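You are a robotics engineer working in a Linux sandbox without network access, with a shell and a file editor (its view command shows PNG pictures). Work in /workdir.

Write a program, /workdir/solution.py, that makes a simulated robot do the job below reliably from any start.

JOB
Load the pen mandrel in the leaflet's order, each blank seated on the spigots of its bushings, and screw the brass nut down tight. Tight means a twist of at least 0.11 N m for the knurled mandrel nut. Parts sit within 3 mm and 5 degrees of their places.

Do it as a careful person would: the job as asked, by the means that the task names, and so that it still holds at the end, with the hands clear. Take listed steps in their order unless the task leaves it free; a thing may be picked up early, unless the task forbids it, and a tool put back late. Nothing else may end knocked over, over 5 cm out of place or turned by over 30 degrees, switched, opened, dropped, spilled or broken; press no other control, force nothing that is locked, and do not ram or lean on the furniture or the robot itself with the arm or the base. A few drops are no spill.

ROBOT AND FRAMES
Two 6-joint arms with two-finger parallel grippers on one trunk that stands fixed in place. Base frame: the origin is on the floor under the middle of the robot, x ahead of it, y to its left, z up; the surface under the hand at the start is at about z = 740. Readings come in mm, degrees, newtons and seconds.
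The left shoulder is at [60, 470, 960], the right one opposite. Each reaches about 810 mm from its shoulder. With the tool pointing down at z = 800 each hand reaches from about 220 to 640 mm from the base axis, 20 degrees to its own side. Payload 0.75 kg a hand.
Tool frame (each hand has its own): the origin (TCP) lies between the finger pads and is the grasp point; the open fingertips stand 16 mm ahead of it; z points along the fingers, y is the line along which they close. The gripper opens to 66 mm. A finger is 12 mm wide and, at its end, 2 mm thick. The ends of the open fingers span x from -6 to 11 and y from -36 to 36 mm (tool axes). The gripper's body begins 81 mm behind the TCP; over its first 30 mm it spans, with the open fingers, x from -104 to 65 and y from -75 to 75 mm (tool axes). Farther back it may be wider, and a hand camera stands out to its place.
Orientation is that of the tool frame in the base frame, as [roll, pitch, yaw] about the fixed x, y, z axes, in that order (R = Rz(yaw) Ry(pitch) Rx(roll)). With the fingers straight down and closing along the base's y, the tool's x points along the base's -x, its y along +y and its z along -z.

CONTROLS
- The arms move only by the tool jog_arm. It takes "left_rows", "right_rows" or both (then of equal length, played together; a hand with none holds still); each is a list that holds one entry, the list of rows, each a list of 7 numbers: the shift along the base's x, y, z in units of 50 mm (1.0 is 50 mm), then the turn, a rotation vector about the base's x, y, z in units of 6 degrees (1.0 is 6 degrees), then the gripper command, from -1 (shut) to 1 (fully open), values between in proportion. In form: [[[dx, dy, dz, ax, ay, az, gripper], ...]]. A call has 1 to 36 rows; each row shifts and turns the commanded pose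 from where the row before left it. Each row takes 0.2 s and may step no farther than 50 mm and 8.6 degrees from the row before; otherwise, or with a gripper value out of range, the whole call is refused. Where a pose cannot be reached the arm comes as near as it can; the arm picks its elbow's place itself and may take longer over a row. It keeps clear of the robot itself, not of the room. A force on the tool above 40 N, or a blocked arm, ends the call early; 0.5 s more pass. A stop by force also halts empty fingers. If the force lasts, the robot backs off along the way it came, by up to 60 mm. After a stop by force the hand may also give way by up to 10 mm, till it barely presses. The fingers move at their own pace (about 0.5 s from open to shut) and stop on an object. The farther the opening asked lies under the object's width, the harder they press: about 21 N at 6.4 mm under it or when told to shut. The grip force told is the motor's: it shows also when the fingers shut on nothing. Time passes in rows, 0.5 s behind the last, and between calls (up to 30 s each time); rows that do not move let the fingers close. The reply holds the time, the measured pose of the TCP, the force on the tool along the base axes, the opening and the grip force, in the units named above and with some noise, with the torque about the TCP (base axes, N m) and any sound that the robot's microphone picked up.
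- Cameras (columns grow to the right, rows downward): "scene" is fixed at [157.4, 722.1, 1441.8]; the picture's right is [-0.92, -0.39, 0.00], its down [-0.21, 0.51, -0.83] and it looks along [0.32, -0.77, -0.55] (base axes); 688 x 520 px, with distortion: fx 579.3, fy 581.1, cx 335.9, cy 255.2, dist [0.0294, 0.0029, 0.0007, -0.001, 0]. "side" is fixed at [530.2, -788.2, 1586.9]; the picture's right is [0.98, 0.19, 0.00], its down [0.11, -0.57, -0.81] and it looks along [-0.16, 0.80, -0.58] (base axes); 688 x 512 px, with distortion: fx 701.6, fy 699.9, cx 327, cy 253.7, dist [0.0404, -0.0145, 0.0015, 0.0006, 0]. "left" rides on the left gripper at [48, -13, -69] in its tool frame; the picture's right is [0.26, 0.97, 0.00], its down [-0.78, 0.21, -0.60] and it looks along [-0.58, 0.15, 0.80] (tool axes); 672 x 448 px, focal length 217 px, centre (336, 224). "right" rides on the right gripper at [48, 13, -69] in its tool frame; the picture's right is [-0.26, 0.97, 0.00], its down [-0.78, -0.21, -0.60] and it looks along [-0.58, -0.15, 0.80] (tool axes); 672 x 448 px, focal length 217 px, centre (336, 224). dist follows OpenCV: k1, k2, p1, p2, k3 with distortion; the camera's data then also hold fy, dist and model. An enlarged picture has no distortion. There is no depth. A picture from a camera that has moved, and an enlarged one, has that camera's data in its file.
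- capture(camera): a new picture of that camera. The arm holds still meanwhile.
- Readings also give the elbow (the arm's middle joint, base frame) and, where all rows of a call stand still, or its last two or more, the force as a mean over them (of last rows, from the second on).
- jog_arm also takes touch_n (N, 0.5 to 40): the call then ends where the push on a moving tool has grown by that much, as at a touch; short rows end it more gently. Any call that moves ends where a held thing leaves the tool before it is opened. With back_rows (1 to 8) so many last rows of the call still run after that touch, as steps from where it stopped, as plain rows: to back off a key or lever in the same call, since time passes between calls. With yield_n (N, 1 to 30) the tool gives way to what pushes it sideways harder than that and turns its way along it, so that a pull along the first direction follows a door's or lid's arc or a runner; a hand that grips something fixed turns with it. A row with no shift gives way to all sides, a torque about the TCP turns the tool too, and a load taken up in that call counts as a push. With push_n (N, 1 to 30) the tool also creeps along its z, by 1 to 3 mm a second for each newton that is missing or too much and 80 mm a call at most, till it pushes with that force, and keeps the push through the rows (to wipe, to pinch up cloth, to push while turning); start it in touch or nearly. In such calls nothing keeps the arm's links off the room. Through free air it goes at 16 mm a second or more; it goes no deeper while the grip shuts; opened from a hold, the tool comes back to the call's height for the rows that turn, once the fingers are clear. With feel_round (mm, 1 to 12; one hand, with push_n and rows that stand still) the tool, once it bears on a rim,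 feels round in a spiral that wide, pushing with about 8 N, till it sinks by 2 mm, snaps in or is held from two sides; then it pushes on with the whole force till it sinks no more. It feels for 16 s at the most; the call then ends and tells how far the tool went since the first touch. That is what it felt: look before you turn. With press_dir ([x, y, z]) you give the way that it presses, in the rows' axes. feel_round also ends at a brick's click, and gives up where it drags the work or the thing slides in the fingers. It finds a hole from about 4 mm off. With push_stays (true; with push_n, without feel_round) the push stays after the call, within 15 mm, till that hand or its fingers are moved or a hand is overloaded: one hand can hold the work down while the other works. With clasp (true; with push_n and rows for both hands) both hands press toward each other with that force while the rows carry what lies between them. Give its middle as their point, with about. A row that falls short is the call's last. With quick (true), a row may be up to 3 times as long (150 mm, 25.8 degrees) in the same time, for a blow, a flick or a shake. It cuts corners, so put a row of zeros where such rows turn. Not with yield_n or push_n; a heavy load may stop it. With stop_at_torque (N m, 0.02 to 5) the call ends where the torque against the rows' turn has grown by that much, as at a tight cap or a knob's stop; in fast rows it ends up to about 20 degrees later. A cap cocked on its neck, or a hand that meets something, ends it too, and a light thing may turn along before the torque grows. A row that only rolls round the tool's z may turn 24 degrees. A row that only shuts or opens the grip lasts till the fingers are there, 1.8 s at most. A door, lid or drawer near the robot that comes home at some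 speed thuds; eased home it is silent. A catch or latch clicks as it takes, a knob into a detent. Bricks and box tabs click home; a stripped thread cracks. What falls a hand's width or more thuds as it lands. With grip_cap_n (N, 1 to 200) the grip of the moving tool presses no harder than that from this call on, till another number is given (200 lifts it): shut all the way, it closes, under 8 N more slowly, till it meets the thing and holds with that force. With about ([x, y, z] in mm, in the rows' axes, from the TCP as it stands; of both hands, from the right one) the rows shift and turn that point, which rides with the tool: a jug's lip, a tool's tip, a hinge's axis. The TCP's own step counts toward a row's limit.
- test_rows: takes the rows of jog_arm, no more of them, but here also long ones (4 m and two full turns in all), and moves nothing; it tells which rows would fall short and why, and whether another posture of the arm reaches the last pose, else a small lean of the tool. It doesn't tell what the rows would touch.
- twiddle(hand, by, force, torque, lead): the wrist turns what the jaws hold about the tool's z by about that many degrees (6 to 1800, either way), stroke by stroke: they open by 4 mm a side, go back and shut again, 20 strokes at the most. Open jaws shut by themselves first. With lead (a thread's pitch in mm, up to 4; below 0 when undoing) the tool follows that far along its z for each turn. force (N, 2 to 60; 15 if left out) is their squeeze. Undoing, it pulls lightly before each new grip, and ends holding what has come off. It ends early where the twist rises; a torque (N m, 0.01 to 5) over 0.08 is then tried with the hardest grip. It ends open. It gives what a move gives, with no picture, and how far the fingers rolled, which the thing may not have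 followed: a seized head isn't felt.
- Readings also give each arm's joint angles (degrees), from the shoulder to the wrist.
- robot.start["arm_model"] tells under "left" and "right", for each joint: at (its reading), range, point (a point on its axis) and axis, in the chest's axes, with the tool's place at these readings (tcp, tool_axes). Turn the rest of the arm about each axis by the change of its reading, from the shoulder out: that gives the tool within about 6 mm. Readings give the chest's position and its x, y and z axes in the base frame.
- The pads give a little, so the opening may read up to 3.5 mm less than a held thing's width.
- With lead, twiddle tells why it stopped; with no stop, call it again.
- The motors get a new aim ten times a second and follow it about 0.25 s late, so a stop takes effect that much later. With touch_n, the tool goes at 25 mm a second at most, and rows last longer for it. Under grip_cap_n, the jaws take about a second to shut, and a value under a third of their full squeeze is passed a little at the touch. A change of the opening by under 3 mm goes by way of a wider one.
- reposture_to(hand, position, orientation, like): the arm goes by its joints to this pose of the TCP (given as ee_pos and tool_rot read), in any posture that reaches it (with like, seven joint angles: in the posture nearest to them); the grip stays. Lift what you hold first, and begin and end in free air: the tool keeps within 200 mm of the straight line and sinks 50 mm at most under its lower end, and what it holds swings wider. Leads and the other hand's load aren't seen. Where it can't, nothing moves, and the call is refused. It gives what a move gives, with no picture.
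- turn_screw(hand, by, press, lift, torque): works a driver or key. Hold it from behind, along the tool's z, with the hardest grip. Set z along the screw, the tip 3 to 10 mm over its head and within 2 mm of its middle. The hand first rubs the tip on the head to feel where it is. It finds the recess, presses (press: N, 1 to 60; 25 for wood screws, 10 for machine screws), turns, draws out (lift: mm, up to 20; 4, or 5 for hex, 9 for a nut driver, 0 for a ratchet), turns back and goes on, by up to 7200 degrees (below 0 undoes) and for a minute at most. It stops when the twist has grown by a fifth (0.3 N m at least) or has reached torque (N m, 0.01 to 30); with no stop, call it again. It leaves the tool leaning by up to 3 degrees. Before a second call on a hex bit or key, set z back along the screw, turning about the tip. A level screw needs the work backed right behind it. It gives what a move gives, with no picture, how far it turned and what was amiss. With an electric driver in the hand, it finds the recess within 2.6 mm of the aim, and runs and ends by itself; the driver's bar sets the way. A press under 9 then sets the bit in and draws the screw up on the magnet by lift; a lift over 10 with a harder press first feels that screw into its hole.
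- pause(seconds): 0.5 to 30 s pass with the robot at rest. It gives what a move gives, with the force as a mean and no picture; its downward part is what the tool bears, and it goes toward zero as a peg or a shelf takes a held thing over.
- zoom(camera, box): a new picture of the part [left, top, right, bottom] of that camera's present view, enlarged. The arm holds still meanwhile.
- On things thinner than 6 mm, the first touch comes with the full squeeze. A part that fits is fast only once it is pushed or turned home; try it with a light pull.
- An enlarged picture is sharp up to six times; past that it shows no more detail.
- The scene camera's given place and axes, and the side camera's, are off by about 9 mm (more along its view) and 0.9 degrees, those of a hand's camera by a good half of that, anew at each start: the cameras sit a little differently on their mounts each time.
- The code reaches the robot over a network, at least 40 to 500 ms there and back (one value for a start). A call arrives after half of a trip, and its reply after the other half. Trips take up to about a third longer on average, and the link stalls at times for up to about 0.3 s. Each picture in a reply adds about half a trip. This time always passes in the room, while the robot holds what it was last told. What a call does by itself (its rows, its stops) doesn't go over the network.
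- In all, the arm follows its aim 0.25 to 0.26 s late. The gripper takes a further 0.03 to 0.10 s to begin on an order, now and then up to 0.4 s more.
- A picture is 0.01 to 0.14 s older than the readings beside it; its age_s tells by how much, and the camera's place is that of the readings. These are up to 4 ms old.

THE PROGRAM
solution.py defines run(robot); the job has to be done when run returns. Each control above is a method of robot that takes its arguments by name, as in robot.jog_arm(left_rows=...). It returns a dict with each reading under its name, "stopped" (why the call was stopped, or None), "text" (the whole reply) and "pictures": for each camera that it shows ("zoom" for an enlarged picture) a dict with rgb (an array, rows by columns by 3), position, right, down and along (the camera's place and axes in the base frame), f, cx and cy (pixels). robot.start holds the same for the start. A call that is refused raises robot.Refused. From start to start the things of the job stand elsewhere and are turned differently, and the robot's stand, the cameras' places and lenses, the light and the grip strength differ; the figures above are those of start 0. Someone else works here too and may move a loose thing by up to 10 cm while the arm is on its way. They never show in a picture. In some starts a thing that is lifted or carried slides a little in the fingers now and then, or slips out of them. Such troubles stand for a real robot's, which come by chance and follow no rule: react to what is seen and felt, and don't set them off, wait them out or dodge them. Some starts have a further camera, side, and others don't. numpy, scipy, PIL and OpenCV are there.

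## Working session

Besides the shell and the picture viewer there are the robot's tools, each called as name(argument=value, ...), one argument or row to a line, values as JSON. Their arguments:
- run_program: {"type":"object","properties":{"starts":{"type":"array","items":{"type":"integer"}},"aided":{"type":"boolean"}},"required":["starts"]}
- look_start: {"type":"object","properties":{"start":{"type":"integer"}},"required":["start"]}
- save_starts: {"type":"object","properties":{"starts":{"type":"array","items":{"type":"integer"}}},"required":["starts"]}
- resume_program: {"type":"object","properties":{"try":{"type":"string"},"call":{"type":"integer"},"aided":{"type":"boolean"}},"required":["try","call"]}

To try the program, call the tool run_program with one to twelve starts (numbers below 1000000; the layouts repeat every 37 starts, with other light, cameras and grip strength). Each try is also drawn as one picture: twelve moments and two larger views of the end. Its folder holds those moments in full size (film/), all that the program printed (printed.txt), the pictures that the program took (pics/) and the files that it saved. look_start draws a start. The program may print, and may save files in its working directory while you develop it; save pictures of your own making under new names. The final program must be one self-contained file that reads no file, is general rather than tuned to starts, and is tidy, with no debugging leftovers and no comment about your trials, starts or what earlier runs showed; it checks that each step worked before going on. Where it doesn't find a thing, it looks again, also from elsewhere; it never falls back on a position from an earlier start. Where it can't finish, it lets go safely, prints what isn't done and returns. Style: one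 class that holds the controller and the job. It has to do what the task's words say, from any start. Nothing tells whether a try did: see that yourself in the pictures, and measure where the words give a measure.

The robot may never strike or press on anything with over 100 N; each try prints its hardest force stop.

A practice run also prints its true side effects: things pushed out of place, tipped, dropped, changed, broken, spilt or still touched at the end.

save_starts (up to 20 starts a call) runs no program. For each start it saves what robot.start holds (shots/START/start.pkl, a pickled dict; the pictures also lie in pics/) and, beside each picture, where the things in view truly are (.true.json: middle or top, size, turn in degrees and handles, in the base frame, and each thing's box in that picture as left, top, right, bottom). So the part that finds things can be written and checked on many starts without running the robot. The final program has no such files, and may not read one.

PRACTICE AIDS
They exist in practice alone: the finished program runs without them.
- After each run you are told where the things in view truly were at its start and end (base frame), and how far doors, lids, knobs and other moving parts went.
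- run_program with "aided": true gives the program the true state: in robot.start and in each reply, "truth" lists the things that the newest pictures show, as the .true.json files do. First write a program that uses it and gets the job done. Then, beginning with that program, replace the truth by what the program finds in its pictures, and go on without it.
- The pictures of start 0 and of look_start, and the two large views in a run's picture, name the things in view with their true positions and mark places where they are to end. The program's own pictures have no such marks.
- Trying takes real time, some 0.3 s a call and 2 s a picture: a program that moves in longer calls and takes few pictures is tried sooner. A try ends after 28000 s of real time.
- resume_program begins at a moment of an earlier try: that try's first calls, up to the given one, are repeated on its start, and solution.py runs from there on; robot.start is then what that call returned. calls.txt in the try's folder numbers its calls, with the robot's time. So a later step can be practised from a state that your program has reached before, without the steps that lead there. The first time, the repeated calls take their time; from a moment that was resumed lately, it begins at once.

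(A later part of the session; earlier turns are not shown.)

```bash
cd /workdir && cat src/60_room.py src/70_stock.py
```

```text
    # ---------------------------------------------------------------- keeping clear

    @staticmethod
    def skin(part):
        return part.place + part.shape.points[::4] @ part.axes.T

    @staticmethod
    def slab(thing):
        """Points on a rectangular thing, a little under its top."""
        grid = np.meshgrid(*(np.linspace(-n / 2, n / 2, n // 5 + 1) for n in thing.size[:2]), [thing.size[2] - 4])
        return thing.place + np.stack(grid, -1).reshape(-1, 3) @ thing.axes.T

    @staticmethod
    def post(foot, top, radius):
        ring = radius * np.array([level(heading) for heading in range(0, 360, 60 if radius < 5 else 20)])
        return (np.linspace(foot, top, int(norm(top - foot) / 4) + 2)[:, None] + ring).reshape(-1, 3)

    def obstacles(self, around=None, without=None):
        """Points on all that stands on the table."""
        clouds = [self.clutter, *(self.skin(part) for part in self.loose if part is not without)]
        clouds += [self.skin(part) - part.place + self.seat(number) for number, part in enumerate(self.loaded)]
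        for board in self.boards:
            feet = [board.place + along * board.axes[:, 0] for along in PEGS]
            clouds += [self.slab(board), *(self.post(foot + BOARD[2] * Z, foot + PEG_TOP * Z, 3.5) for foot in feet
                                           if without is None or norm((without.place - foot)[:2]) > 9)]
        if self.mandrel:
            collar = self.mandrel.collar
            clouds += [self.slab(self.mandrel), collar + ROD_FOOT.points[::3],
                       self.post(collar, self.mandrel.tip, ROD_RADIUS)]
        cloud = np.vstack(clouds)
        return cloud if around is None else cloud[norm(cloud[:, :2] - around[:2]) < 260]

    def clearance(self, hand, joints, width, cloud, load=None):
        """The least gap between these points or the table and the arm, its fingers and what they hold."""
        place, axes = self.forward(hand, joints)
        local, corners, wrist = (cloud - place) @ axes, place + CORNERS @ axes.T, place - HAND * axes[:, 2]
        elbow = self.shoulder(hand) + turn(Z * joints[0]) @ turn(Y * joints[1]) @ UPPER
        arm = (np.vstack([corners, np.linspace(wrist, elbow, 13)]) - STAND)[:, ::2]
        gaps = [40.0, corners[:, 2].min() - TABLE - 5, (norm(np.maximum(arm, 0)) + np.minimum(arm.max(1), 0)).min()]
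        near = local[norm(local + 60 * Z) < 170]
        if len(near):
            folded = np.c_[near[:, 0], np.abs(near[:, 1]) - width / 2, near[:, 2]]
            gaps.append((folded @ FINGER[:, :3].T - FINGER[:, 3]).max(1).min())
            gaps += [norm(near - np.clip(near, *box)).min() - 3 for box in BODY]
            if load:
                inside = (near - load.place) @ load.axes
                gaps.append(norm(inside - Z * np.clip(inside[:, 2:], load.shape.low, load.shape.high)).min()
                            - 1.2 * load.shape.radius)
        tall = cloud[cloud[:, 2] > TABLE + 70]
        for end in (wrist + 50 * axes[:, 2], elbow) if len(tall) else ():
            shares = np.clip((tall - wrist) @ (end - wrist) / norm(end - wrist) ** 2, 0, 1)
            gaps.append(norm(tall - wrist - shares[:, None] * (end - wrist)).min() - 50)
        return min(gaps)

    def raised(self, hand, joints, height, inward):
        """The joints with the hand lifted to a height and drawn toward the shoulder, as far as that needs."""
        place, axes = self.forward(hand, joints)
        toward = unit((self.shoulder(hand) - place) * [1, 1, 0])
        place[2] = max(place[2], height)
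        for way in range(inward, 200, 20):
            found = self.inverse(hand, place + way * toward, axes, JOINT_RANGE + np.outer([0, 0, 0, 1, 1, 1], [-20, 20]))
            if found is not None and found[2] > JOINT_RANGE[2, 0] + 10:
                return np.clip(found, *JOINT_RANGE.T)
        return joints

    def travel(self, hand, goal):
        """Takes the arm to these joint angles by the first way that keeps well clear of everything."""
        if self.mandrel and SIDE[hand] * self.pose(OTHER[hand])[0][1] > 60 - PARK[1] and not self.held[OTHER[hand]]:
            self.park(OTHER[hand])
        self.follow(hand, goal)

    def follow(self, hand, goal):
        start, cloud, width = self.joints(hand), self.obstacles(), self.reading[hand + "_width"]
        ends = [(self.forward(hand, q)[0], self.clearance(hand, q, width, cloud, self.held[hand])) for q in (start, goal)]
        detours = [(0, 0), (880, 0), (1030, 0), (880, 60), (1050, 60), (1090, 120)]
        best = None
        for up, down in sorted(product(range(len(detours)), repeat=2), key=sum):
            path = [start, self.raised(hand, start, *detours[up]), self.raised(hand, goal, *detours[down]), goal]
            spare = 0.0
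            for joints in np.vstack([np.linspace(a, b, int(np.abs((b - a) / [2, 2, 2, 5, 5, 8]).max()) + 1,
                                                 endpoint=False) for a, b in zip(path, path[1:])]):
                place = self.forward(hand, joints)[0]
                wanted = min(22, *(gap - 2 + 0.15 * norm(place - end) for end, gap in ends))
                floor = min(TABLE + 90, *(end[2] - 5 for end, _ in ends))
                spare = min(spare, place[2] - floor, self.clearance(hand, joints, width, cloud, self.held[hand]) - wanted)
                if best and spare <= best[0]:
                    break
            if best is None or spare > best[0]:
                best = spare, path
            if spare == 0:
                break
        if best[0] < -12:
            raise RuntimeError(f"no clear way for the {hand} arm")
        self.retrim(hand, -self.trim[hand])
        self.play(hand, [joints for joints in best[1][1:3] for _ in range(2)] + [goal], rest=2)
        self.take_up_slack(hand)

    def station(self, hand, pose):
        """The joint angles of a survey or parking pose, mirrored for the right hand."""
        x, y, z, heading, lean = pose
        return self.inverse(hand, np.array([x, y * SIDE[hand], z], float), attitude(heading * SIDE[hand], lean))

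    def park(self, hand):
        self.follow(hand, self.station(hand, PARK))

    # ---------------------------------------------------------------- taking stock

    def stations(self, hand):
        """The joint angles from which a hand looks over the table, somewhat other ones for each further survey."""
        change = min(len(self.surveys), 1) * np.r_[18 * level(140 * len(self.surveys))[:2], 10, 0, 0]
        poses = [(self.station(hand, pose + change), self.station(hand, pose)) for pose in SURVEY]
        return [usual if varied is None else varied for varied, usual in poses]

    def survey(self):
        """Looks over the whole table with both hands, and finds the mandrel, the loose parts and all else."""
        views = []
        for hand in HANDS:
            self.park(OTHER[hand])
            self.set_opening(hand, FULL_OPEN)
            for joints in self.stations(hand):
                self.travel(hand, joints)
                views.append(self.capture(hand))
        if not self.mandrel and self.calibrate(views) > 0.15:
            raise RuntimeError("the pictures of the table do not agree")
        self.chart(views)
        self.take_stock(self.blobs(views))
        self.surveys.append(len(self.loaded))

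    def chart(self, views):
        for view in views:
            view.layers = self.colours(view)
        self.relief, self.off_table = self.heights(views), self.ground(4 * np.argwhere(~self.table_top(views)[::4, ::4]))
        self.boards = [board for board in self.rectangles(self.votes(views, "wood", TABLE + BOARD[2])[0], BOARD, 4)
                       if board.score > 0.66]
        if not self.mandrel:
            plate = self.rectangles(self.votes(views, "plate", TABLE + PLATE[2])[0], PLATE, 1)[0]
            plate.collar = plate.place + COLLAR_TOP * Z
            plate.tip, plate.seen = plate.collar + ROD_LENGTH * Z, False
            self.mandrel = plate
        self.loose = []
        self.note_clutter()

    def note_clutter(self):
        """Turns the map of heights into points, but for the things whose shape is known."""
        ground, relief = self.ground(np.stack(np.indices(MAP_CELLS), -1)), self.relief.copy()
        for thing in [self.mandrel, *self.boards]:
            relief[(np.abs((ground - thing.place) @ thing.axes)[..., :2] < np.divide(thing.size[:2], 2) + 8).all(-1)] = 0
        for part in self.loose:
            for along in np.linspace(part.shape.low, part.shape.high, 4):
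                relief[norm((ground - part.place - along * part.axes[:, 2])[..., :2]) < part.shape.radius + 10] = 0
        relief = cv2.morphologyEx(relief, cv2.MORPH_OPEN, np.ones((4, 4)))[::3, ::3]
        lower = cv2.erode(relief, np.ones((3, 3)))
        self.clutter = np.vstack([ground[::3, ::3][(relief > height - 4) & (lower <= height + 4)] + height * Z
                                  for height in range(8, 280, 8)])

    def sights(self, camera, places):
        """How good a camera's view of each of these places is; nought where something is in the way."""
        rays = unit(camera.place - places)
        steps = places[:, None] + rays[:, None] * np.arange(30, 280, 6)[:, None]
        cells = np.clip((steps[..., :2] - MAP_CORNER) / CELL, 0, np.subtract(MAP_CELLS, 1)).astype(int)
        blocked = (steps[..., 2] < TABLE + cv2.dilate(self.relief, np.ones((5, 5)))[cells[..., 0], cells[..., 1]]).any(1)
        by_rod = (norm((steps - self.mandrel.tip)[..., :2]) < (20 if self.loaded else 14)) & (steps[..., 2] < self.mandrel.tip[2] + 10)
        blocked |= by_rod.any(1) & (norm((places - self.mandrel.tip)[:, :2]) > 5)
        free = self.framed(camera, self.project(camera, places), 40) & ~self.behind_fingers(camera, places, 7)
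        slant = np.exp(-((angle(rays, Z) - 30) / 25) ** 2)
        return free * np.where(blocked, 0.1, 1) * slant * (300 / norm(camera.place - places)) ** 2

    def inspect(self, places, spans):
        """Enlarged pictures of each place, from two of the survey's poses that lie well apart."""
        stations = [(hand, joints) for hand in HANDS[::-1] for joints in self.stations(hand)]
        cameras = [self.camera_at(hand, *self.forward(hand, joints)) for hand, joints in stations]
        merit = np.array([self.sights(camera, places) for camera in cameras])
        rays = np.array([camera.place - places for camera in cameras])
        first = merit.argmax(0)
        second = (merit * np.minimum(angle(rays, rays[first, range(len(places))]), 40) ** 2).argmax(0)
        views = [[] for _ in places]
        for number, (hand, joints) in enumerate(stations):
            wanted = np.flatnonzero((first == number) | (second == number))
            if len(wanted):
                self.travel(hand, joints)
            for i in wanted:
                views[i].append(self.zoom(hand, places[i], spans[i]))
        return views

    @staticmethod
    def postures(shape, tilts):
        """The ways in which a part can rest with its axis so far from the vertical."""
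        return [turn(Z * heading) @ turn(Y * tilt) for tilt in tilts if shape.sided or tilt <= 90
                for heading in range(0, (90 if shape.square else 1) if tilt % 180 == 0 else
                                     180 if tilt == 90 and not shape.sided else 360, 15)]

    def support(self, place):
        """The height of the table, board or plate under a place."""
        return TABLE + max([thing.size[2] for thing in [self.mandrel, *self.boards] if (
            np.abs((place - thing.place) @ thing.axes)[:2] < np.divide(thing.size[:2], 2) + 2).all()], default=0)

    def identify(self, blob, views):
        """The best fits of the kinds of part that have the blob's colour: standing or lying, else askew."""
        found = []
        for groups in ([(0,), (180,), (90,)], [(25, 45, 65, 115, 135, 155)]):
            for (kind, shape), tilts in product(SHAPES.items(), groups):
                if shape.colour != blob.colour or not self.postures(shape, tilts) or kind == "washer" and tilts[0] > 30:
                    continue
                part = self.find(shape, blob.place, self.postures(shape, tilts), views, max(0.7 * shape.high, 10),
                                 keep=2, tilt=8)
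                part.kind, part.gap = kind, self.skin(part)[:, 2].min() - self.support(part.place)
                part.clear = blob.strength > 0.58
                part.merit = part.score - 0.1 * min((part.gap / 6) ** 2, 1 if part.gap > 0 else 4)
                found.append(part)
            if max(part.score for part in found) > 0.52 or blob.strength < 0.55:
                break
        return found

    def examine(self, blobs):
        """What each blob may be by its enlarged pictures, the likeliest first. Measures the mandrel on the way."""
        mandrel = self.mandrel
        views = self.inspect(np.array([blob.place for blob in blobs] + [mandrel.collar] * (not mandrel.seen)),
                             [50 if blob.colour == "grey" else 80 for blob in blobs] + [60])
        if not mandrel.seen:
            foot = self.find(ROD_FOOT, mandrel.collar, [UPRIGHT], views[-1], 14, keep=3, peaks=2)
            mandrel.collar, mandrel.tip, mandrel.seen = foot.place, foot.place + ROD_LENGTH * Z, True
            mandrel.place = self.on_rod(TABLE)
        return [sorted(self.identify(blob, views.pop(0)), key=lambda part: -part.merit) for blob in blobs]

    def take_stock(self, blobs):
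        """Tells the parts among the clearest blobs; if some are missing, goes on to fainter ones and poorer fits."""
        mandrel = self.mandrel
        screws = mandrel.place + np.array(list(product((-25, 25), (-35, 35), [PLATE[2]]))) @ mandrel.axes.T
        blobs = [blob for blob in blobs if norm((blob.place - mandrel.collar)[:2]) > 18
                 and norm(blob.place - screws).min() > 5.5 and blob.place[0] < 690 and abs(blob.place[1]) < 440]
        missing, things = [kind for kind, _ in ORDER[len(self.loaded):]], []
        for batch, slack in ((blobs[:len(missing) + 2], 0), (blobs[len(missing) + 2:len(missing) + 10], 0.12)):
            if not missing:
                break
            things += self.examine(batch) if batch else []
            things = [fits for i, fits in enumerate(things) if all(
                norm(fits[0].place - other.place) > 9 for other in self.loose + [thing[0] for thing in things[:i]])]
            table = [[next((part for part in fits if part.kind == kind and part.merit > 0.38 - slack * part.clear), None)
                      for kind in missing] for fits in things]
            merits = np.array([[part.merit if part else 0 for part in row] for row in table]).reshape(-1, len(missing))
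            for row, column in zip(*optimize.linear_sum_assignment(merits, maximize=True)):
                if table[row][column]:
                    self.loose.append(self.upright(table[row][column]))
                    missing.remove(self.loose[-1].kind)
        self.note_clutter()
```

```bash
cd /workdir && cat src/75_plan.py
```

```text
    # ---------------------------------------------------------------- planning

    def bare_rod(self, count=None):
        """The length of rod that the loaded parts, or so many of them, leave free."""
        return ROD_LENGTH - sum(np.ptp(shape.stack) for _, shape in ORDER[:len(self.loaded[:count])])

    def seat(self, number=None):
        """Where the middle of the next part belongs, or of a loaded one."""
        return self.mandrel.tip - Z * (self.bare_rod(number) + ORDER[len(self.loaded[:number])][1].stack[0])

    def full_stack(self):
        """Points round the rod where the parts will stand in the end."""
        return self.post(self.mandrel.collar, self.mandrel.tip, 13)

    def rod_end(self):
        """The shape of the rod's end about its tip, with the topmost part once that comes near."""
        bare = self.bare_rod()
        profile = [(ROD_RADIUS, -depth) for depth in (min(bare, 45), THREAD) if depth <= bare] + [(2.9, -1.5), (2, 0)]
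        if bare < 20:
            top = self.loaded[-1].shape
            profile = [*(top.profile - [0, top.high + bare]), *profile]
        return solid(profile)

    def on_rod(self, height):
        return np.r_[self.mandrel.tip[:2], height]

    @staticmethod
    def strain(joints):
        """How near these joint angles come to their limits, a stretched arm or a straight wrist."""
        room = np.minimum(joints - JOINT_RANGE[:, 0], JOINT_RANGE[:, 1] - joints)
        return np.sum(np.maximum(1 - room / [20, 10, 25, 60, 25, 50], 0) ** 2)

    @staticmethod
    def upright(part):
        """The part with a tilt of a few degrees, which is the fit's own error, taken out."""
        axis = part.axes[:, 2]
        for rest in (Z, -Z, unit(axis * [1, 1, 0])):
            if angle(axis, rest) < 6 and rest.any():
                part.axes = swing(axis, rest) @ part.axes
        return part

    @staticmethod
    def grip_height(shape):
        return max(np.mean(shape.grip), shape.grip[1] - 10)

    @staticmethod
    def fingertips(held):
        return np.array(list(product((-3, 7.5), (-held.width / 2 - 4, held.width / 2 + 4), [16])))

    def grasp(self, part, heading, lean, roll=0):
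        """The tool's pose round a part, counted as if the part stood upright; rolled, the fingers take its ends."""
        shape, axis = part.shape, part.axes[:, 2]
        axes = part.axes @ attitude(heading, lean) @ turn(Z * roll)
        place = part.place + axis * (0 if roll else self.grip_height(shape)) - axes @ PAD
        floor = self.skin(part)[:, 2].min() + (2 if shape.high > 5 else -3)
        lowest = (place + self.fingertips(self.in_tool(part, place, axes)) @ axes.T)[:, 2].min()
        return place + Z * max(floor - lowest, 0), axes

    @staticmethod
    def in_tool(part, place, axes):
        """A part as the fingers hold it when they shut on it from this pose."""
        endwise = abs(axes[:, 1] @ part.axes[:, 2]) > 0.7
        return Record(kind=part.kind, shape=part.shape, place=(part.place - place) @ axes * [1, 0, 1], endwise=endwise,
                      axes=axes.T @ part.axes, width=2 * (part.shape.high if endwise else part.shape.radius))

    def approach(self, hand, place, axes):
        """The joint angles on the way up from a pose, or None where the arm does not reach them."""
        path = [self.inverse(hand, place + Z * height, axes) for height in (0, APPROACH / 2, APPROACH)]
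        return path if all(joints is not None for joints in path) and np.ptp(path, axis=0).max() < 60 else None

    def grasps(self, part, shape, loading):
        """The ways to take a part that is to stand in this shape, for loading or only to move it, the easiest first."""
        frames = [part.axes, part.axes @ turn(X * 180)]
        if shape.sided:
            frames = frames[shape is not part.shape:][:1]
        if not shape.square:
            frames = [turn(Z * heading_of(frame[:, 2]) * (abs(frame[2, 2]) < 0.999)) @ turn(Y * angle(frame[:, 2], Z))
                      for frame in frames]
        ways = list(product(range(0, 360, 90 if shape.square else 15), LOADING_LEANS if loading else ALL_LEANS, [0]))
        if not loading:
            ways += product(range(0, 360, 10), [90], (-90, 90))
        options = []
        for frame, way in product(frames, ways):
            meant = Record(kind=part.kind, shape=shape, place=part.place, axes=frame)
            place, axes = self.grasp(meant, *way)
            slant = angle(axes[:, 2], -Z)
            if slant > STEEPEST + 1 or abs(axes[2, 1]) > 0.2:
                continue
            held = self.in_tool(meant, place, axes)
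            for hand in HANDS:
                path = self.approach(hand, place, axes)
                if path:
                    cost = (max(map(self.strain, path)) + max(STRETCHED - path[0][2], 0) / 12
                            + 0.02 * max(slant - 35, 0) + 0.5 * (axes[2, 0] > 0.1))
                    options.append(Record(hand=hand, way=way, part=meant, source=part, held=held, path=path, cost=cost,
                                          key=(hand, way if held.endwise else way[1]), spot=None, shift=None))
        return sorted(options, key=cost_of)

    def crowding(self, option, cloud):
        """Chooses the fingers' opening for a path. Returns a cost for the least gap, endless where they would hit."""
        choices = []
        for spare, risk in ((16, 0), (9, 1)):
            opening = min(option.held.width + spare, FULL_OPEN)
            gap = min(self.clearance(option.hand, joints, opening, cloud) for joints in option.path)
            choices.append((risk + 4 * max(1 - gap / 10, 0) ** 2 + 10 * (gap < 2) if gap > -1 else np.inf, opening))
            if gap > 5:
                break
        cost, option.opening = min(choices)
        return cost

    def doubt(self, option, cloud):
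        """A cost for coming at a part from where something hides it, or from where a try has failed before."""
        camera, part = self.lookout(option), option.part
        ray, offsets = unit(camera.place - part.place), cloud[cloud[:, 2] > part.place[2]] - part.place
        screened = (norm(offsets - np.outer(np.maximum(offsets @ ray, 15), ray)) < 10.5).any()
        return (1.5 * screened + 3 * max(self.behind_fingers(camera, self.skin(part)).mean() - 0.2, 0)
                + 3 * sum(norm(camera.place - place) < 40 for place in self.setbacks))

    def lookout(self, option):
        """The hand's camera at the top of a path."""
        return self.camera_at(option.hand, *self.forward(option.hand, option.path[-1]), option.opening)

    def stances(self, hand, held, heights):
        """The ways to hold a part upright over the rod, with its middle at each of these heights."""
        base = swing(held.axes[:, 2], Z)
        base = turn(Z * (heading_of(self.mandrel.axes[:, 0]) - heading_of(base @ held.axes[:, 0]))) @ base
        for heading in range(0, 360, 10):
            axes = turn(Z * heading) @ base
            path = [self.inverse(hand, self.on_rod(height) - axes @ held.place, axes) for height in heights]
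            if all(joints is not None for joints in path) and np.ptp(path, axis=0).max() < 90:
                yield Record(axes=axes, path=path, cost=max(map(self.strain, path)) + 0.05 * abs(path[0][3]) / 45
                             + 1.5 * (held.shape.square and heading % 90 > 0))

    def stance(self, hand, held):
        """The best way to put a held part on the rod, and how far down the hand can go with it; or None."""
        shape, seat = held.shape, self.seat()
        entry = self.mandrel.tip[2] - shape.low
        options = sorted(self.stances(hand, held, [entry + HOVER, entry, seat[2]]), key=cost_of)[:4]
        cloud = self.obstacles(seat)
        for option in options:
            option.depth = entry
            for height in [*np.arange(entry - 6, seat[2] + 2, -6), seat[2] + 2, seat[2]]:
                joints = self.inverse(hand, self.on_rod(height) - option.axes @ (held.place * [1, 0, 1]), option.axes)
                if joints is None or min(self.clearance(hand, joints, held.width + more, cloud)
                                         for more in (0, 16)) < 3:
                    break
                option.depth = height
            fall = option.depth - seat[2]
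            option.cost += fall / 40 + 6 * (shape.square and fall > 3) if option.depth < entry - 5 else np.inf
            option.cost += max(angle(option.axes[:, 2], -Z) - 50 * (held.kind != "nut"), 0) / 20
            if held.kind == "nut":
                option.cost += 3 - len(self.orbit(hand, seat, *self.forward(hand, option.path[1]), -1, 90)) / 6
        return min((option for option in options if option.cost < np.inf), key=cost_of, default=None)

    def plan(self, part, shape, stances, cloud):
        """The best grasp of a part with which the same hand can load it; its cost is endless if there is none."""
        best = Record(cost=np.inf)
        for option in self.grasps(part, shape, loading=True):
            if option.key not in stances:
                stances[option.key] = self.stance(option.hand, option.held)
            option.cost += stances[option.key].cost if stances[option.key] else np.inf
            if option.cost < best.cost:
                option.cost += self.crowding(option, cloud) + self.doubt(option, cloud)
                best = min(best, option, key=cost_of)
        return best

    def free_spots(self, hand, cloud):
        """A few clear places on the table that this hand reaches, and the one nearest to the rod reaches well."""
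        loader = min(HANDS, key=lambda hand: norm(self.shoulder(hand) - self.mandrel.tip))
        grid = np.array(list(product(range(240, 540, 15), range(-360, 361, 15), [TABLE])), float)
        gaps = spatial.KDTree(cloud[:, :2]).query(grid[:, :2])[0]
        gaps = np.minimum(gaps, spatial.KDTree(self.off_table).query(grid)[0] - 20)
        own, other = (norm((grid - self.shoulder(hand))[:, :2]) for hand in (hand, loader))
        costs = np.maximum([(own - 540) / 60, (np.abs(other - 450) - 60) / 30, (75 - gaps) / 15], 0).sum(0)
        costs += norm(grid - self.mandrel.tip) / 1000 + np.where(gaps < 32, np.inf, 0)
        spots = []
        for spot in grid[np.argsort(costs)][np.sort(costs) < 9]:
            if len(spots) < 5 and all(norm(spot - other) > 40 for other in spots):
                spots.append(spot)
        return spots

    def set_downs(self, take, spots):
        """The ways to set a part down that was taken so, standing or lying, at one of these spots."""
        held = take.held
        upward = held.axes[:, 0 if held.endwise else 2]
        lean = np.degrees(np.arctan2(-upward[0], -upward[2]))
        for tilt, spot, heading in product((0, 90, -90, 180, -180), spots, range(0, 360, 30)):
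            if abs(lean - tilt) < STEEPEST + 11:
                axes = attitude(heading, np.clip(lean - tilt, -STEEPEST, STEEPEST))
                lowest = np.vstack([self.skin(held), self.fingertips(held)]) @ axes[2]
                path = self.approach(take.hand, spot - axes @ held.place * [1, 1, 0] - Z * lowest.min(), axes)
                if path:
                    part = Record(kind=held.kind, shape=held.shape, place=spot,
                                  axes=attitude(heading, lean - tilt) @ held.axes)
                    part.place = spot + Z * (TABLE - self.skin(part)[:, 2].min())
                    yield Record(hand=take.hand, held=held, take=take, part=part, path=path,
                                 key=(*spot, *np.round(part.axes[:, 2], 1)),
                                 cost=take.cost + max(map(self.strain, path)) + 0.5 * (part.axes[2, 2] < 0.9))

    def relay(self, part, shape, stances):
        """The best grasp with which to set a part down elsewhere or otherwise, so that it can be loaded from there."""
        cloud, takes = self.obstacles(without=part), {}
        for take in self.grasps(part, shape, loading=False):
            rival = takes.get(take.key, Record(cost=np.inf))
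            if take.cost < rival.cost:
                take.cost += self.crowding(take, cloud) + self.doubt(take, cloud)
                takes[take.key] = min(rival, take, key=cost_of)
        spots = {hand: self.free_spots(hand, self.obstacles()) for hand in HANDS}
        options = [option for take in takes.values() if take.cost < np.inf
                   for option in self.set_downs(take, spots[take.hand])]
        best, onward, later = Record(cost=np.inf), {}, np.vstack([cloud, self.full_stack()])
        for option in sorted(options, key=cost_of):
            if option.cost + onward.get(option.key, 0) < best.cost and (option.key in onward or len(onward) < 25):
                option.cost += self.crowding(option, cloud)
                if option.key not in onward and option.cost < best.cost:
                    onward[option.key] = min(self.plan(option.part, shape, stances, later).cost, 30)
                option.cost += onward.get(option.key, np.inf)
                best = min(best, option, key=cost_of)
        if best.cost < np.inf:
            best.take.spot, best.take.cost = best, best.cost + RELAY_COST
        return getattr(best, "take", best)

    def top(self, part):
        return np.r_[part.place[:2], self.skin(part)[:, 2].max()]

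    def prospect(self, part, place, cloud):
        """The cost of the easiest way to take a part at a place among these points, once the rod is loaded."""
        moved, best = Record(kind=part.kind, shape=part.shape, place=place, axes=part.axes), 20
        cloud = np.vstack([cloud, self.full_stack()])
        for option in self.grasps(moved, part.shape, loading=False):
            if option.cost < best:
                best = min(best, option.cost + self.crowding(option, cloud))
        return best

    def ways_out(self, part, cloud):
        """The free shifts over its support that bring a part toward where it can be taken, the best first."""
        support, shifts = self.support(part.place), []
        beside = spatial.KDTree(cloud[cloud[:, 2] > support + 3, :2])
        room = min(beside.query(part.place[:2])[0] - 1, part.shape.radius + 6)
        for way, length in product(map(level, range(0, 360, 30)), (DRAG / 2, DRAG, 2 * DRAG)):
            track = part.place + np.outer(np.linspace(3, length + 6, 8), way)
            if beside.query(track[:, :2])[0].min() > room:
                cost = self.prospect(part, part.place + length * way, cloud) + length / DRAG
                shifts.append(Record(shift=min(length, DRAG) * way, cost=cost + 6 * (self.support(track[-1]) != support)))
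        return [option.shift for option in sorted(shifts, key=cost_of)]

    def drag(self, part):
        """The best way to draw a hemmed-in part toward the open, with the shut fingertips pressed on its top."""
        cloud, best = self.obstacles(part.place, without=part), Record(cost=np.inf)
        for shift in self.ways_out(part, cloud)[:6]:
            for hand, heading, lean, roll in product(HANDS, range(0, 360, 15), (-40, -25, 25, 40), (0, -50, 50)):
                axes, point = attitude(heading, lean) @ turn(Z * roll), PAD + [5 * np.sign(lean), 0, 6]
                paths = [self.approach(hand, self.top(part) + way - axes @ point, axes) for way in (0, shift)]
                if not all(paths):
                    continue
                gap = min(self.clearance(hand, joints, width, cloud)
                          for path in paths for joints, width in zip(path, (0, PEEP, PEEP)))
                option = Record(hand=hand, part=part, path=paths[0], axes=axes, point=point, shift=shift, opening=PEEP)
                option.cost = (12 + max(map(self.strain, option.path)) + 4 * max(1 - gap / 10, 0) ** 2
                               + 0.5 * (lean < 0) + 0.5 * bool(roll) + self.doubt(option, cloud))
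                best = min(best, option, key=cost_of) if gap > 1 else best
            if best.cost < np.inf:
                break
        return best

    def move_away(self, part):
        """The best way to get a part to where it can be taken well."""
        best = self.relay(part, part.shape, {})
        return best if best.cost < 12 else min(best, self.drag(part), key=cost_of)

    def choose(self):
        """The best next move toward loading the next part.

        What the growing stack would hem in is moved away first, and so is a neighbour in the way.
        """
        for part in self.loose:
            if norm(part.place - self.mandrel.collar) < 170 and self.prospect(part, part.place, self.clutter) > 6:
                best = self.move_away(part)
                if best.cost < np.inf:
                    return best
        (kind, shape), stances = ORDER[len(self.loaded)], {}
        parts = [part for part in self.loose if part.kind == kind]
        best = min((self.plan(part, shape, stances, self.obstacles(part.place, without=part)) for part in parts),
                   key=cost_of)
        if best.cost > RELAY_COST + 0.5:
            best = min(best, *(self.relay(part, shape, stances) for part in parts), key=cost_of)
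        gaps = [min(norm(other.place - part.place) for part in parts) for other in self.loose]
        for gap, other in sorted(zip(gaps, self.loose), key=lambda pair: pair[0]):
            if best.cost > 12 and other.kind != kind and gap < (45 if best.cost < np.inf else 110):
                best = min(best, self.relay(other, other.shape, {}), key=cost_of)
        if best.cost == np.inf:
            best = min(map(self.drag, parts), key=cost_of)
        if best.cost == np.inf:
            raise RuntimeError(f"the {kind} lies where neither hand can take it")
        return best
```

```bash
cd /workdir && cat src/80_handle.py src/85_nut.py
```

```text
    # ---------------------------------------------------------------- picking and loading

    def look_at(self, hand, part):
        return self.zoom(hand, part.place, 2.4 * max(part.shape.radius, part.shape.high) + 14)

    def refit(self, part, views):
        """Updates a resting part's pose from close views; where it fits poorly, tries it turned a little each way."""
        nearby = [turn(10 * way) @ part.axes for way in (0 * Z, *UPRIGHT, *-UPRIGHT)]
        for postures in (nearby[:1], nearby):
            found = self.find(part.shape, part.place, postures, views, 10, keep=len(postures), tilt=3, shift=4,
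                              prior=part.place)
            if found.score > 0.48:
                break
        if found.score < 0.35 or found.latest < 0.25:
            raise RuntimeError(f"the {part.kind} is no longer where it was seen")
        part.axes = found.axes if part.shape.square else swing(part.axes[:, 2], found.axes[:, 2]) @ part.axes
        part.place = found.place
        self.upright(part)

    def pick(self, option):
        """Takes a part with the planned grasp, closing in on it by sight."""
        hand, part = option.hand, option.part
        self.opening[hand] = option.opening
        self.travel(hand, option.path[-1])
        views = []
        for height in (18, 0):
            views.append(self.look_at(hand, part))
            self.refit(part, views)
            place, axes = self.grasp(part, *option.way)
            target = place + axes @ PAD + height * Z
            self.glide(hand, PAD, target, axes, step=5 if height else 3, within=2.5 if height else 1.2)
            if norm(self.where(hand) - target) > min(3.5 + part.shape.high, 7.5):
                raise RuntimeError(f"the fingers met something on their way down to the {part.kind}")
        self.loose = [other for other in self.loose if other is not option.source]
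        self.grip(hand, part)
        self.glide(hand, PAD, self.where(hand) + 24 * Z, axes, step=5, within=3)
        self.rise(hand, APPROACH - 24)

    def draw_out(self, option):
        """Presses the shut fingertips on a part and draws it along."""
        hand, part, point, views = option.hand, option.part, option.point, []
        self.opening[hand] = option.opening
        self.travel(hand, option.path[-1])
        for height, opening in ((22, option.opening), (4, 0)):
            views.append(self.look_at(hand, part))
            self.refit(part, views)
            self.set_opening(hand, opening)
            self.glide(hand, point, self.top(part) + height * Z, option.axes, step=4, within=1.2)
        self.land(hand, point, self.top(part) - 7 * Z, option.axes)
        start = self.where(hand, point) - 1.5 * Z
        for share in [*np.linspace(0, 1, int(norm(option.shift) / 2.3) + 1)[1:], 1, 1]:
            self.nudge(hand, point, start + share * option.shift, option.axes, care=0.1)
        self.rise(hand, APPROACH)
        self.set_opening(hand, option.opening)
        part.place = part.place + option.shift
        self.refit(part, [self.look_at(hand, part)])

    def grip(self, hand, part):
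        self.held[hand] = self.in_tool(part, *self.pose(hand))
        self.set_opening(hand, 0)
        self.check_grip(hand)

    def gripping(self, hand):
        return self.held[hand] and -4 < self.reading[hand + "_width"] - self.held[hand].width < 2

    def check_grip(self, hand):
        if not self.gripping(hand):
            raise RuntimeError(f"the {self.held[hand].kind} is not properly in the fingers")

    def let_go(self, hand):
        held, self.held[hand] = self.held[hand], None
        self.set_opening(hand, max(held.width, self.reading[hand + "_width"]) + 16)

    def set_down(self, option):
        """Lowers the held part onto a free spot of the table until it bears, and leaves it there."""
        hand = option.hand
        self.travel(hand, option.path[-1])
        self.check_grip(hand)
        place, axes = self.forward(hand, option.path[0])
        self.glide(hand, PAD, place + axes @ PAD + 8 * Z, axes, step=6, within=3)
        self.land(hand, PAD, place + axes @ PAD - 7 * Z, axes)
        self.let_go(hand)
        self.loose.append(option.part)
        self.rise(hand, APPROACH)

    def look_in_hand(self, hand):
        """Measures how the held part sits in the fingers."""
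        self.check_grip(hand)
        held, (place, axes) = self.held[hand], self.pose(hand)
        part = Record(shape=held.shape, place=place + axes @ held.place, axes=axes @ held.axes)
        view = self.look_at(hand, part)
        postures = [turn(axes[:, 1] * tilt) @ part.axes for tilt in (0, -10, 10)]
        found = self.find(held.shape, part.place, postures, [view], 6, keep=7, peaks=2, tilt=4, shift=3, prior=part.place)
        if found.score < 0.3:
            raise RuntimeError(f"the {held.kind} cannot be made out in the fingers")
        held.place, held.axes = (found.place - place) @ axes, axes.T @ found.axes
        return found

    def line_up(self, hand):
        """Holds the part upright just over the rod's tip, and measures both from there."""
        held, mandrel = self.held[hand], self.mandrel
        for _ in range(3):
            stance = self.stance(hand, held)
            if not stance:
                raise RuntimeError(f"the {held.kind} cannot be put on the rod as it is held")
            self.travel(hand, stance.path[0])
            if angle(self.look_in_hand(hand).axes[:, 2], Z) < 5:
                break
        sightings = []
        self.see_tip(hand, sightings)
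        ray = unit(self.camera_at(hand, *self.pose(hand)).place - mandrel.tip - HOVER * Z * 0.7)
        gap = np.clip(5 + (held.shape.radius + 3) * ray[2] / norm(ray[:2]), 7, HOVER - 12)
        self.glide(hand, self.mouth(held), mandrel.tip + gap * Z, self.plumb(hand), step=4, within=1.2)
        self.see_tip(hand, sightings)
        if not sightings:
            raise RuntimeError("the rod's tip cannot be made out")
        self.look_in_hand(hand)
        return stance

    def see_tip(self, hand, sightings):
        """Adds a picture of the rod's tip to these sightings if it shows the tip, and measures that from all of them."""
        shape, tip = self.rod_end(), self.mandrel.tip
        view = self.zoom(hand, tip - 7 * Z, 30)
        found = self.find(shape, tip, [UPRIGHT], [view], 9, keep=8, peaks=8, shift=3, prior=tip)
        if found.score > 0.4 and norm(found.place - tip) < (5 if sightings else 11):
            sightings.append((found.place, view))
            places, views = zip(*sightings)
            self.mandrel.tip = self.fit(shape, places, UPRIGHT, views, shift=3, prior=tip).place

    @staticmethod
    def mouth(held):
        """The lower mouth of a held part's bore, in the tool's frame."""
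        return held.place + held.shape.low * held.axes[:, 2]

    def plumb(self, hand):
        """The tool's axes, turned just so far that the held part stands upright."""
        axes = self.pose(hand)[1]
        return swing(axes @ self.held[hand].axes[:, 2], Z) @ axes

    def feel_down(self, hand, rim, depth):
        """Lowers the held part's mouth so far past a rim; where it lands on the rim, tries a little to the side."""
        mouth, axes = self.mouth(self.held[hand]), self.plumb(hand)
        for attempt in range(12):
            aim = rim + 0.7 * np.sqrt(attempt) * level(137.5 * attempt)
            self.glide(hand, mouth, aim + 2.5 * Z, axes, within=0.9, patience=5)
            if self.land(hand, mouth, aim - (depth + 2) * Z, axes) < 2:
                return True
        return False

    def withdraw(self, hand):
        """Lifts the open fingers clear of the rod."""
        self.rise(hand, self.mandrel.tip[2] + 32 - self.where(hand)[2])

    def thread_on(self, hand):
        """Gets the held part onto the rod and into its place."""
        for _ in range(2):
            stance = self.line_up(hand)
            if self.feel_down(hand, self.mandrel.tip, 6):
                return self.slide_down(hand, stance)
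        raise RuntimeError(f"the {self.held[hand].kind} does not go onto the rod")

    def slide_down(self, hand, stance):
        """Takes the held part down the rod as far as the hand can go, easing it on where it catches, and lets go."""
        held, seat = self.held[hand], self.seat()
        mouth, fall = self.mouth(held), max(stance.depth - seat[2], 0)
        end = np.r_[(seat if held.shape.square else self.where(hand, mouth))[:2], seat[2] + held.shape.low + fall]
        for _ in range(3):
            if self.glide(hand, mouth, end + (3 if fall > 8 else 10) * Z, self.plumb(hand), 9, 3, patience=4) < 5:
                break
            self.feel_down(hand, self.on_rod(self.where(hand, mouth)[2]), 3)
        if fall <= 8:
            self.feel_down(hand, end + SPIGOT * Z, SPIGOT - 2.5)
        self.let_go(hand)
        if not self.settle(hand):
            raise RuntimeError(f"the {held.kind} is not seen on the rod")

    def seen_on_rod(self, hand, near):
        """The next part, if the hand's camera sees it on the rod near this place."""
        kind, shape = ORDER[len(self.loaded)]
        view = self.look_at(hand, Record(shape=shape, place=near))
        showing = solid(shape.profile[shape.profile[:, 1] >= shape.stack[0]], shape.bore, shape.square)
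        part = self.find(showing, near, self.postures(shape, [0]), [view], 9, tilt=3, shift=(1.5, 1.5, 8), prior=near)
        part.kind, part.shape, lowest = kind, shape, min(self.seat()[2] - 5, near[2] - 4)
        if part.score > 0.4 and norm((part.place - near)[:2]) < 8 and part.place[2] > lowest:
            return part
        return None

    def settle(self, hand):
        """Checks that the next part is on the rod, and eases it in where it rests on a spigot."""
        seat = self.seat()
        for _ in range(3):
            part = self.seen_on_rod(hand, seat + 2 * Z)
            if not part or part.place[2] < seat[2] + 4:
                self.withdraw(hand)
                self.loaded += [part] if part else []
                return bool(part)
            axes, point = self.pose(hand)[1], part.place + self.grip_height(part.shape) * Z
            joints = self.inverse(hand, point - axes @ PAD - SPIGOT * Z, axes)
            if joints is None or self.clearance(hand, joints, 2 * part.shape.radius, self.obstacles(seat)) < 1:
                break
            self.glide(hand, PAD, point, axes, step=5, within=1.5)
            self.grip(hand, part)
            self.feel_down(hand, seat + (part.shape.low + SPIGOT) * Z, SPIGOT - 2.5)
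            self.let_go(hand)
        raise RuntimeError(f"the {part.kind} does not go down into its seat")

    # ---------------------------------------------------------------- the nut

    def orbit(self, hand, centre, place, axes, way, limit=330, strain=0.5):
        """The joint angles, five degrees apart, as far as the tool can go round an upright axis from a pose."""
        path = [self.inverse(hand, place, axes, JOINT_RANGE + [-4, 4])]
        while path[0] is not None and 5 * len(path) <= limit:
            about = turn(Z * way * 5 * len(path))
            joints = self.inverse(hand, centre + about @ (place - centre), about @ axes)
            if (joints is None or np.abs(joints - path[-1]).max() > 14
                    or self.strain(joints) > max(strain, self.strain(path[-1]))
                    or self.clearance(hand, joints, FULL_OPEN, self.clutter) < 15):
                break
            path.append(joints)
        return path[1:]

    def wind(self, hand, path, **options):
        """Plays a path with each joint led by its friction band. Tells whether a torque ended it."""
        steps = np.diff([self.joints(hand), *path], axis=0)
        return self.play(hand, np.reshape(path, (-1, 6)) + FRICTION * np.clip(steps / 0.3, -1, 1), **options)

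    def set_nut_on(self, hand):
        """Feels for the height of the rod's end beside the nut's hole, then lets the nut drop onto it."""
        self.line_up(hand)
        tip, mouth, axes = self.mandrel.tip, self.mouth(self.held[hand]), self.plumb(hand)
        beside = tip + 4.5 * axes[:, 1]
        self.glide(hand, mouth, beside + 3 * Z, axes, within=0.9)
        self.land(hand, mouth, beside - 6 * Z, axes)
        rim = self.on_rod(np.clip(self.where(hand, mouth)[2], tip[2] - 1.5, tip[2] + 2))
        self.glide(hand, mouth, self.where(hand, mouth) + 3 * Z, axes, within=2)
        if not self.feel_down(hand, rim, 1.8):
            raise RuntimeError("the nut does not go onto the rod")
        self.land(hand, mouth, self.where(hand, mouth) - 5 * Z, axes)

    def start_nut(self, hand):
        """Gives the nut its first turn, and lets go of it once it resists a light pull. Returns its place."""
        held = self.held[hand]
        for _ in range(3):
            self.set_nut_on(hand)
            place, axes = self.pose(hand)
            self.wind(hand, self.orbit(hand, self.where(hand, self.mouth(held)), place - 7 * Z, axes, -1, 120),
                      stop_at_torque=TIGHT)
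            middle = self.where(hand, held.place)
            if self.glide(hand, held.place, middle + 7 * Z, self.pose(hand)[1], step=3, patience=3) > 3.5:
                self.let_go(hand)
                self.withdraw(hand)
                return middle
            self.rise(hand, 25)
        raise RuntimeError("the nut does not take the thread")

    def sweep(self, middle):
        """The hand, and the tool's axes at the start of a stroke, with which the nut is turned best."""
        options, place = [], middle + NUT_GRIP * Z
        for hand, lean in product(HANDS, range(0, 41, 8)):
            axes = attitude(heading_of(place - self.shoulder(hand)), lean)
            joints = self.inverse(hand, place + 4 * Z, axes)
            if joints is not None and self.strain(joints) < 0.3:
                back, forth = (5 * len(self.orbit(hand, place, place + 4 * Z, axes, way, 150, strain))
                               for way, strain in ((1, 0.3), (-1, 0.5)))
                options.append(((back + forth) * (1 - lean / 80), hand, turn(Z * max(back - 5, 0)) @ axes))
        merit, hand, axes = max(options, key=lambda option: option[0], default=(0, None, None))
        if merit < 15:
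            raise RuntimeError("neither hand can turn the nut")
        return hand, axes

    def see_nut(self, hand, near):
        nut = self.seen_on_rod(hand, near)
        if not nut:
            raise RuntimeError("the nut is not seen on the rod")
        return nut

    def stroke(self, hand, nut, start):
        """Grips the nut, turns it as far as the arm or the torque allows and goes back. Tells how far it turned."""
        self.glide(hand, np.zeros(3), nut.place + NUT_GRIP * Z, start, step=4, within=1.3)
        place, axes = self.pose(hand)
        if norm(place - nut.place - NUT_GRIP * Z) > 5:
            return 0, False
        if abs(self.set_opening(hand, 0) - 2 * nut.shape.radius + 1) > 2.5:
            raise RuntimeError("the fingers did not shut on the nut")
        (place, axes), gripped = self.pose(hand), self.joints(hand)
        path = self.orbit(hand, nut.place, place - 1.5 * Z, axes, -1)
        tight = self.wind(hand, path, stop_at_torque=TIGHT)
        turned = (10 - heading_of((self.pose(hand)[1] @ axes.T)[:, 0])) % 360 - 10
        if tight:
            self.play(hand, self.orbit(hand, nut.place, *self.pose(hand), -1, 10), pace=0.25)
        self.set_opening(hand, 2 * nut.shape.radius + 20)
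        self.take_up_slack(hand)
        self.wind(hand, path[:int(turned / 5) + 1][::-1] + [gripped])
        self.take_up_slack(hand)
        return turned, tight

    def screw_down(self, place):
        """Runs the nut down until it is home and three fresh grips in a row meet the torque at once."""
        hand, start = self.sweep(place)
        self.opening[hand] = 2 * SHAPES["nut"].radius + 20
        self.travel(hand, self.inverse(hand, place + (NUT_GRIP + 25) * Z, start, JOINT_RANGE + [-12, 12]))
        nut, total, firm = self.see_nut(hand, place), 0, 0
        home = max(self.seat()[2] + 3.5, nut.place[2] - 3)
        while firm < 3:
            if total > 360 * THREAD / PITCH:
                raise RuntimeError("the nut does not get tight")
            turned, tight = self.stroke(hand, nut, start)
            nut, total = self.see_nut(hand, nut.place), total + max(turned, 45)
            firm = (firm + 1) * (tight and turned < 35 and nut.place[2] < home)
        self.loaded.append(nut)
        self.withdraw(hand)

    # ---------------------------------------------------------------- the job

    def advance(self):
        """Takes the next part one step: onto the rod, or to a place from where it can get there."""
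        wanted = [kind for kind, _ in ORDER[len(self.loaded):]]
        kind = wanted[0]
        if sum(part.kind == kind for part in self.loose) < wanted.count(kind) and len(self.loaded) not in self.surveys:
            self.survey()
        if not any(part.kind == kind for part in self.loose):
            raise RuntimeError(f"the {kind} is nowhere to be seen")
        option = self.choose()
        self.setbacks.append(self.lookout(option).place)
        (self.pick if option.shift is None else self.draw_out)(option)
        self.setbacks.pop()
        if option.shift is not None:
            return
        if option.spot:
            self.set_down(option.spot)
        elif kind == "nut":
            self.screw_down(self.start_nut(option.hand))
        else:
            self.thread_on(option.hand)

    def free_hand(self, hand):
        """Leaves what the hand holds on the rod or on a free spot of the table, and lifts the hand."""
        held, tip = self.held[hand], self.mandrel.tip
        mouth = self.where(hand, self.mouth(held) if held else PAD)
        at_rod = norm((mouth - tip)[:2]) < 15 and mouth[2] < tip[2] + 20
        carrying = self.gripping(hand) and not (at_rod and mouth[2] < tip[2] - 2)
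        if not carrying:
            self.held[hand] = None
            self.set_opening(hand, max(self.opening[hand], self.reading[hand + "_width"] + 16, 30))
        self.rise(hand, max((tip[2] + 32 if at_rod else TABLE + 90) - mouth[2], 0))
        if carrying:
            cloud = self.obstacles()
            options = self.set_downs(Record(hand=hand, held=held, cost=0), self.free_spots(hand, cloud))
            options = sorted(options, key=cost_of)[:20]
            if not options:
                raise RuntimeError(f"there is no free spot for the {held.kind}")
            self.set_down(min(options, key=lambda option: option.cost + self.crowding(option, cloud)))

    def check_rod(self):
        """Looks whether the next part has got onto the rod, and if so sees it into its place."""
        kind, shape = ORDER[len(self.loaded)]
        part, options = Record(kind=kind, shape=shape, place=self.seat(), axes=UPRIGHT), []
        for hand, lean in product(HANDS, (15, 30, 40)):
            stance = self.stance(hand, self.in_tool(part, *self.grasp(part, 0, lean)))
            options += [(stance.cost - lean / 20, hand, stance)] if stance else []
        if not options:
            return False
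        _, hand, stance = min(options, key=lambda option: option[0])
        self.opening[hand] = 2 * shape.radius + 26
        self.travel(hand, stance.path[0])
        if kind == "nut":
            nut = self.seen_on_rod(hand, self.mandrel.tip + 2 * Z)
            return nut and self.screw_down(nut.place) is None
        caught = self.seen_on_rod(hand, self.mandrel.tip - (THREAD + shape.low) * Z)
        if caught and caught.place[2] > self.seat()[2] + SPIGOT + 3:
            self.glide(hand, PAD, caught.place + self.grip_height(shape) * Z, stance.axes, step=5, within=1.5)
            self.grip(hand, caught)
            self.slide_down(hand, stance)
            return True
        way = stance.depth + 12 - (self.mandrel.tip[2] - shape.low + HOVER)
        self.glide(hand, PAD, self.on_rod(self.where(hand)[2] + way), stance.axes, step=9, within=3)
        return self.settle(hand)

    def recover(self):
        """Finds out how things stand after a trouble."""
        if self.mandrel:
            for hand in HANDS:
                self.free_hand(hand)
        if len(self.loaded) < len(ORDER) and not (self.surveys and self.check_rod()):
            self.survey()

    def work(self):
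        step, troubles = self.advance, 0
        for _ in range(MOST_STEPS):
            try:
                step()
                step = self.advance
            except Exception as trouble:
                print(f"Trouble: {trouble}.")
                step, troubles = self.recover, troubles + 1
            if len(self.loaded) == len(ORDER) or troubles == MOST_TROUBLES:
                break
        for hand in HANDS:
            try:
                if self.mandrel:
                    self.free_hand(hand)
                self.park(hand)
            except Exception as trouble:
                print(f"The {hand} hand could not be cleared away: {trouble}.")
        missing = [kind for kind, _ in ORDER[len(self.loaded):]]
        print("Not in place: " + ", ".join(missing) + "." if missing else "The mandrel is loaded and the nut is tight.")


def run(robot):
    MandrelLoader(robot).work()
```

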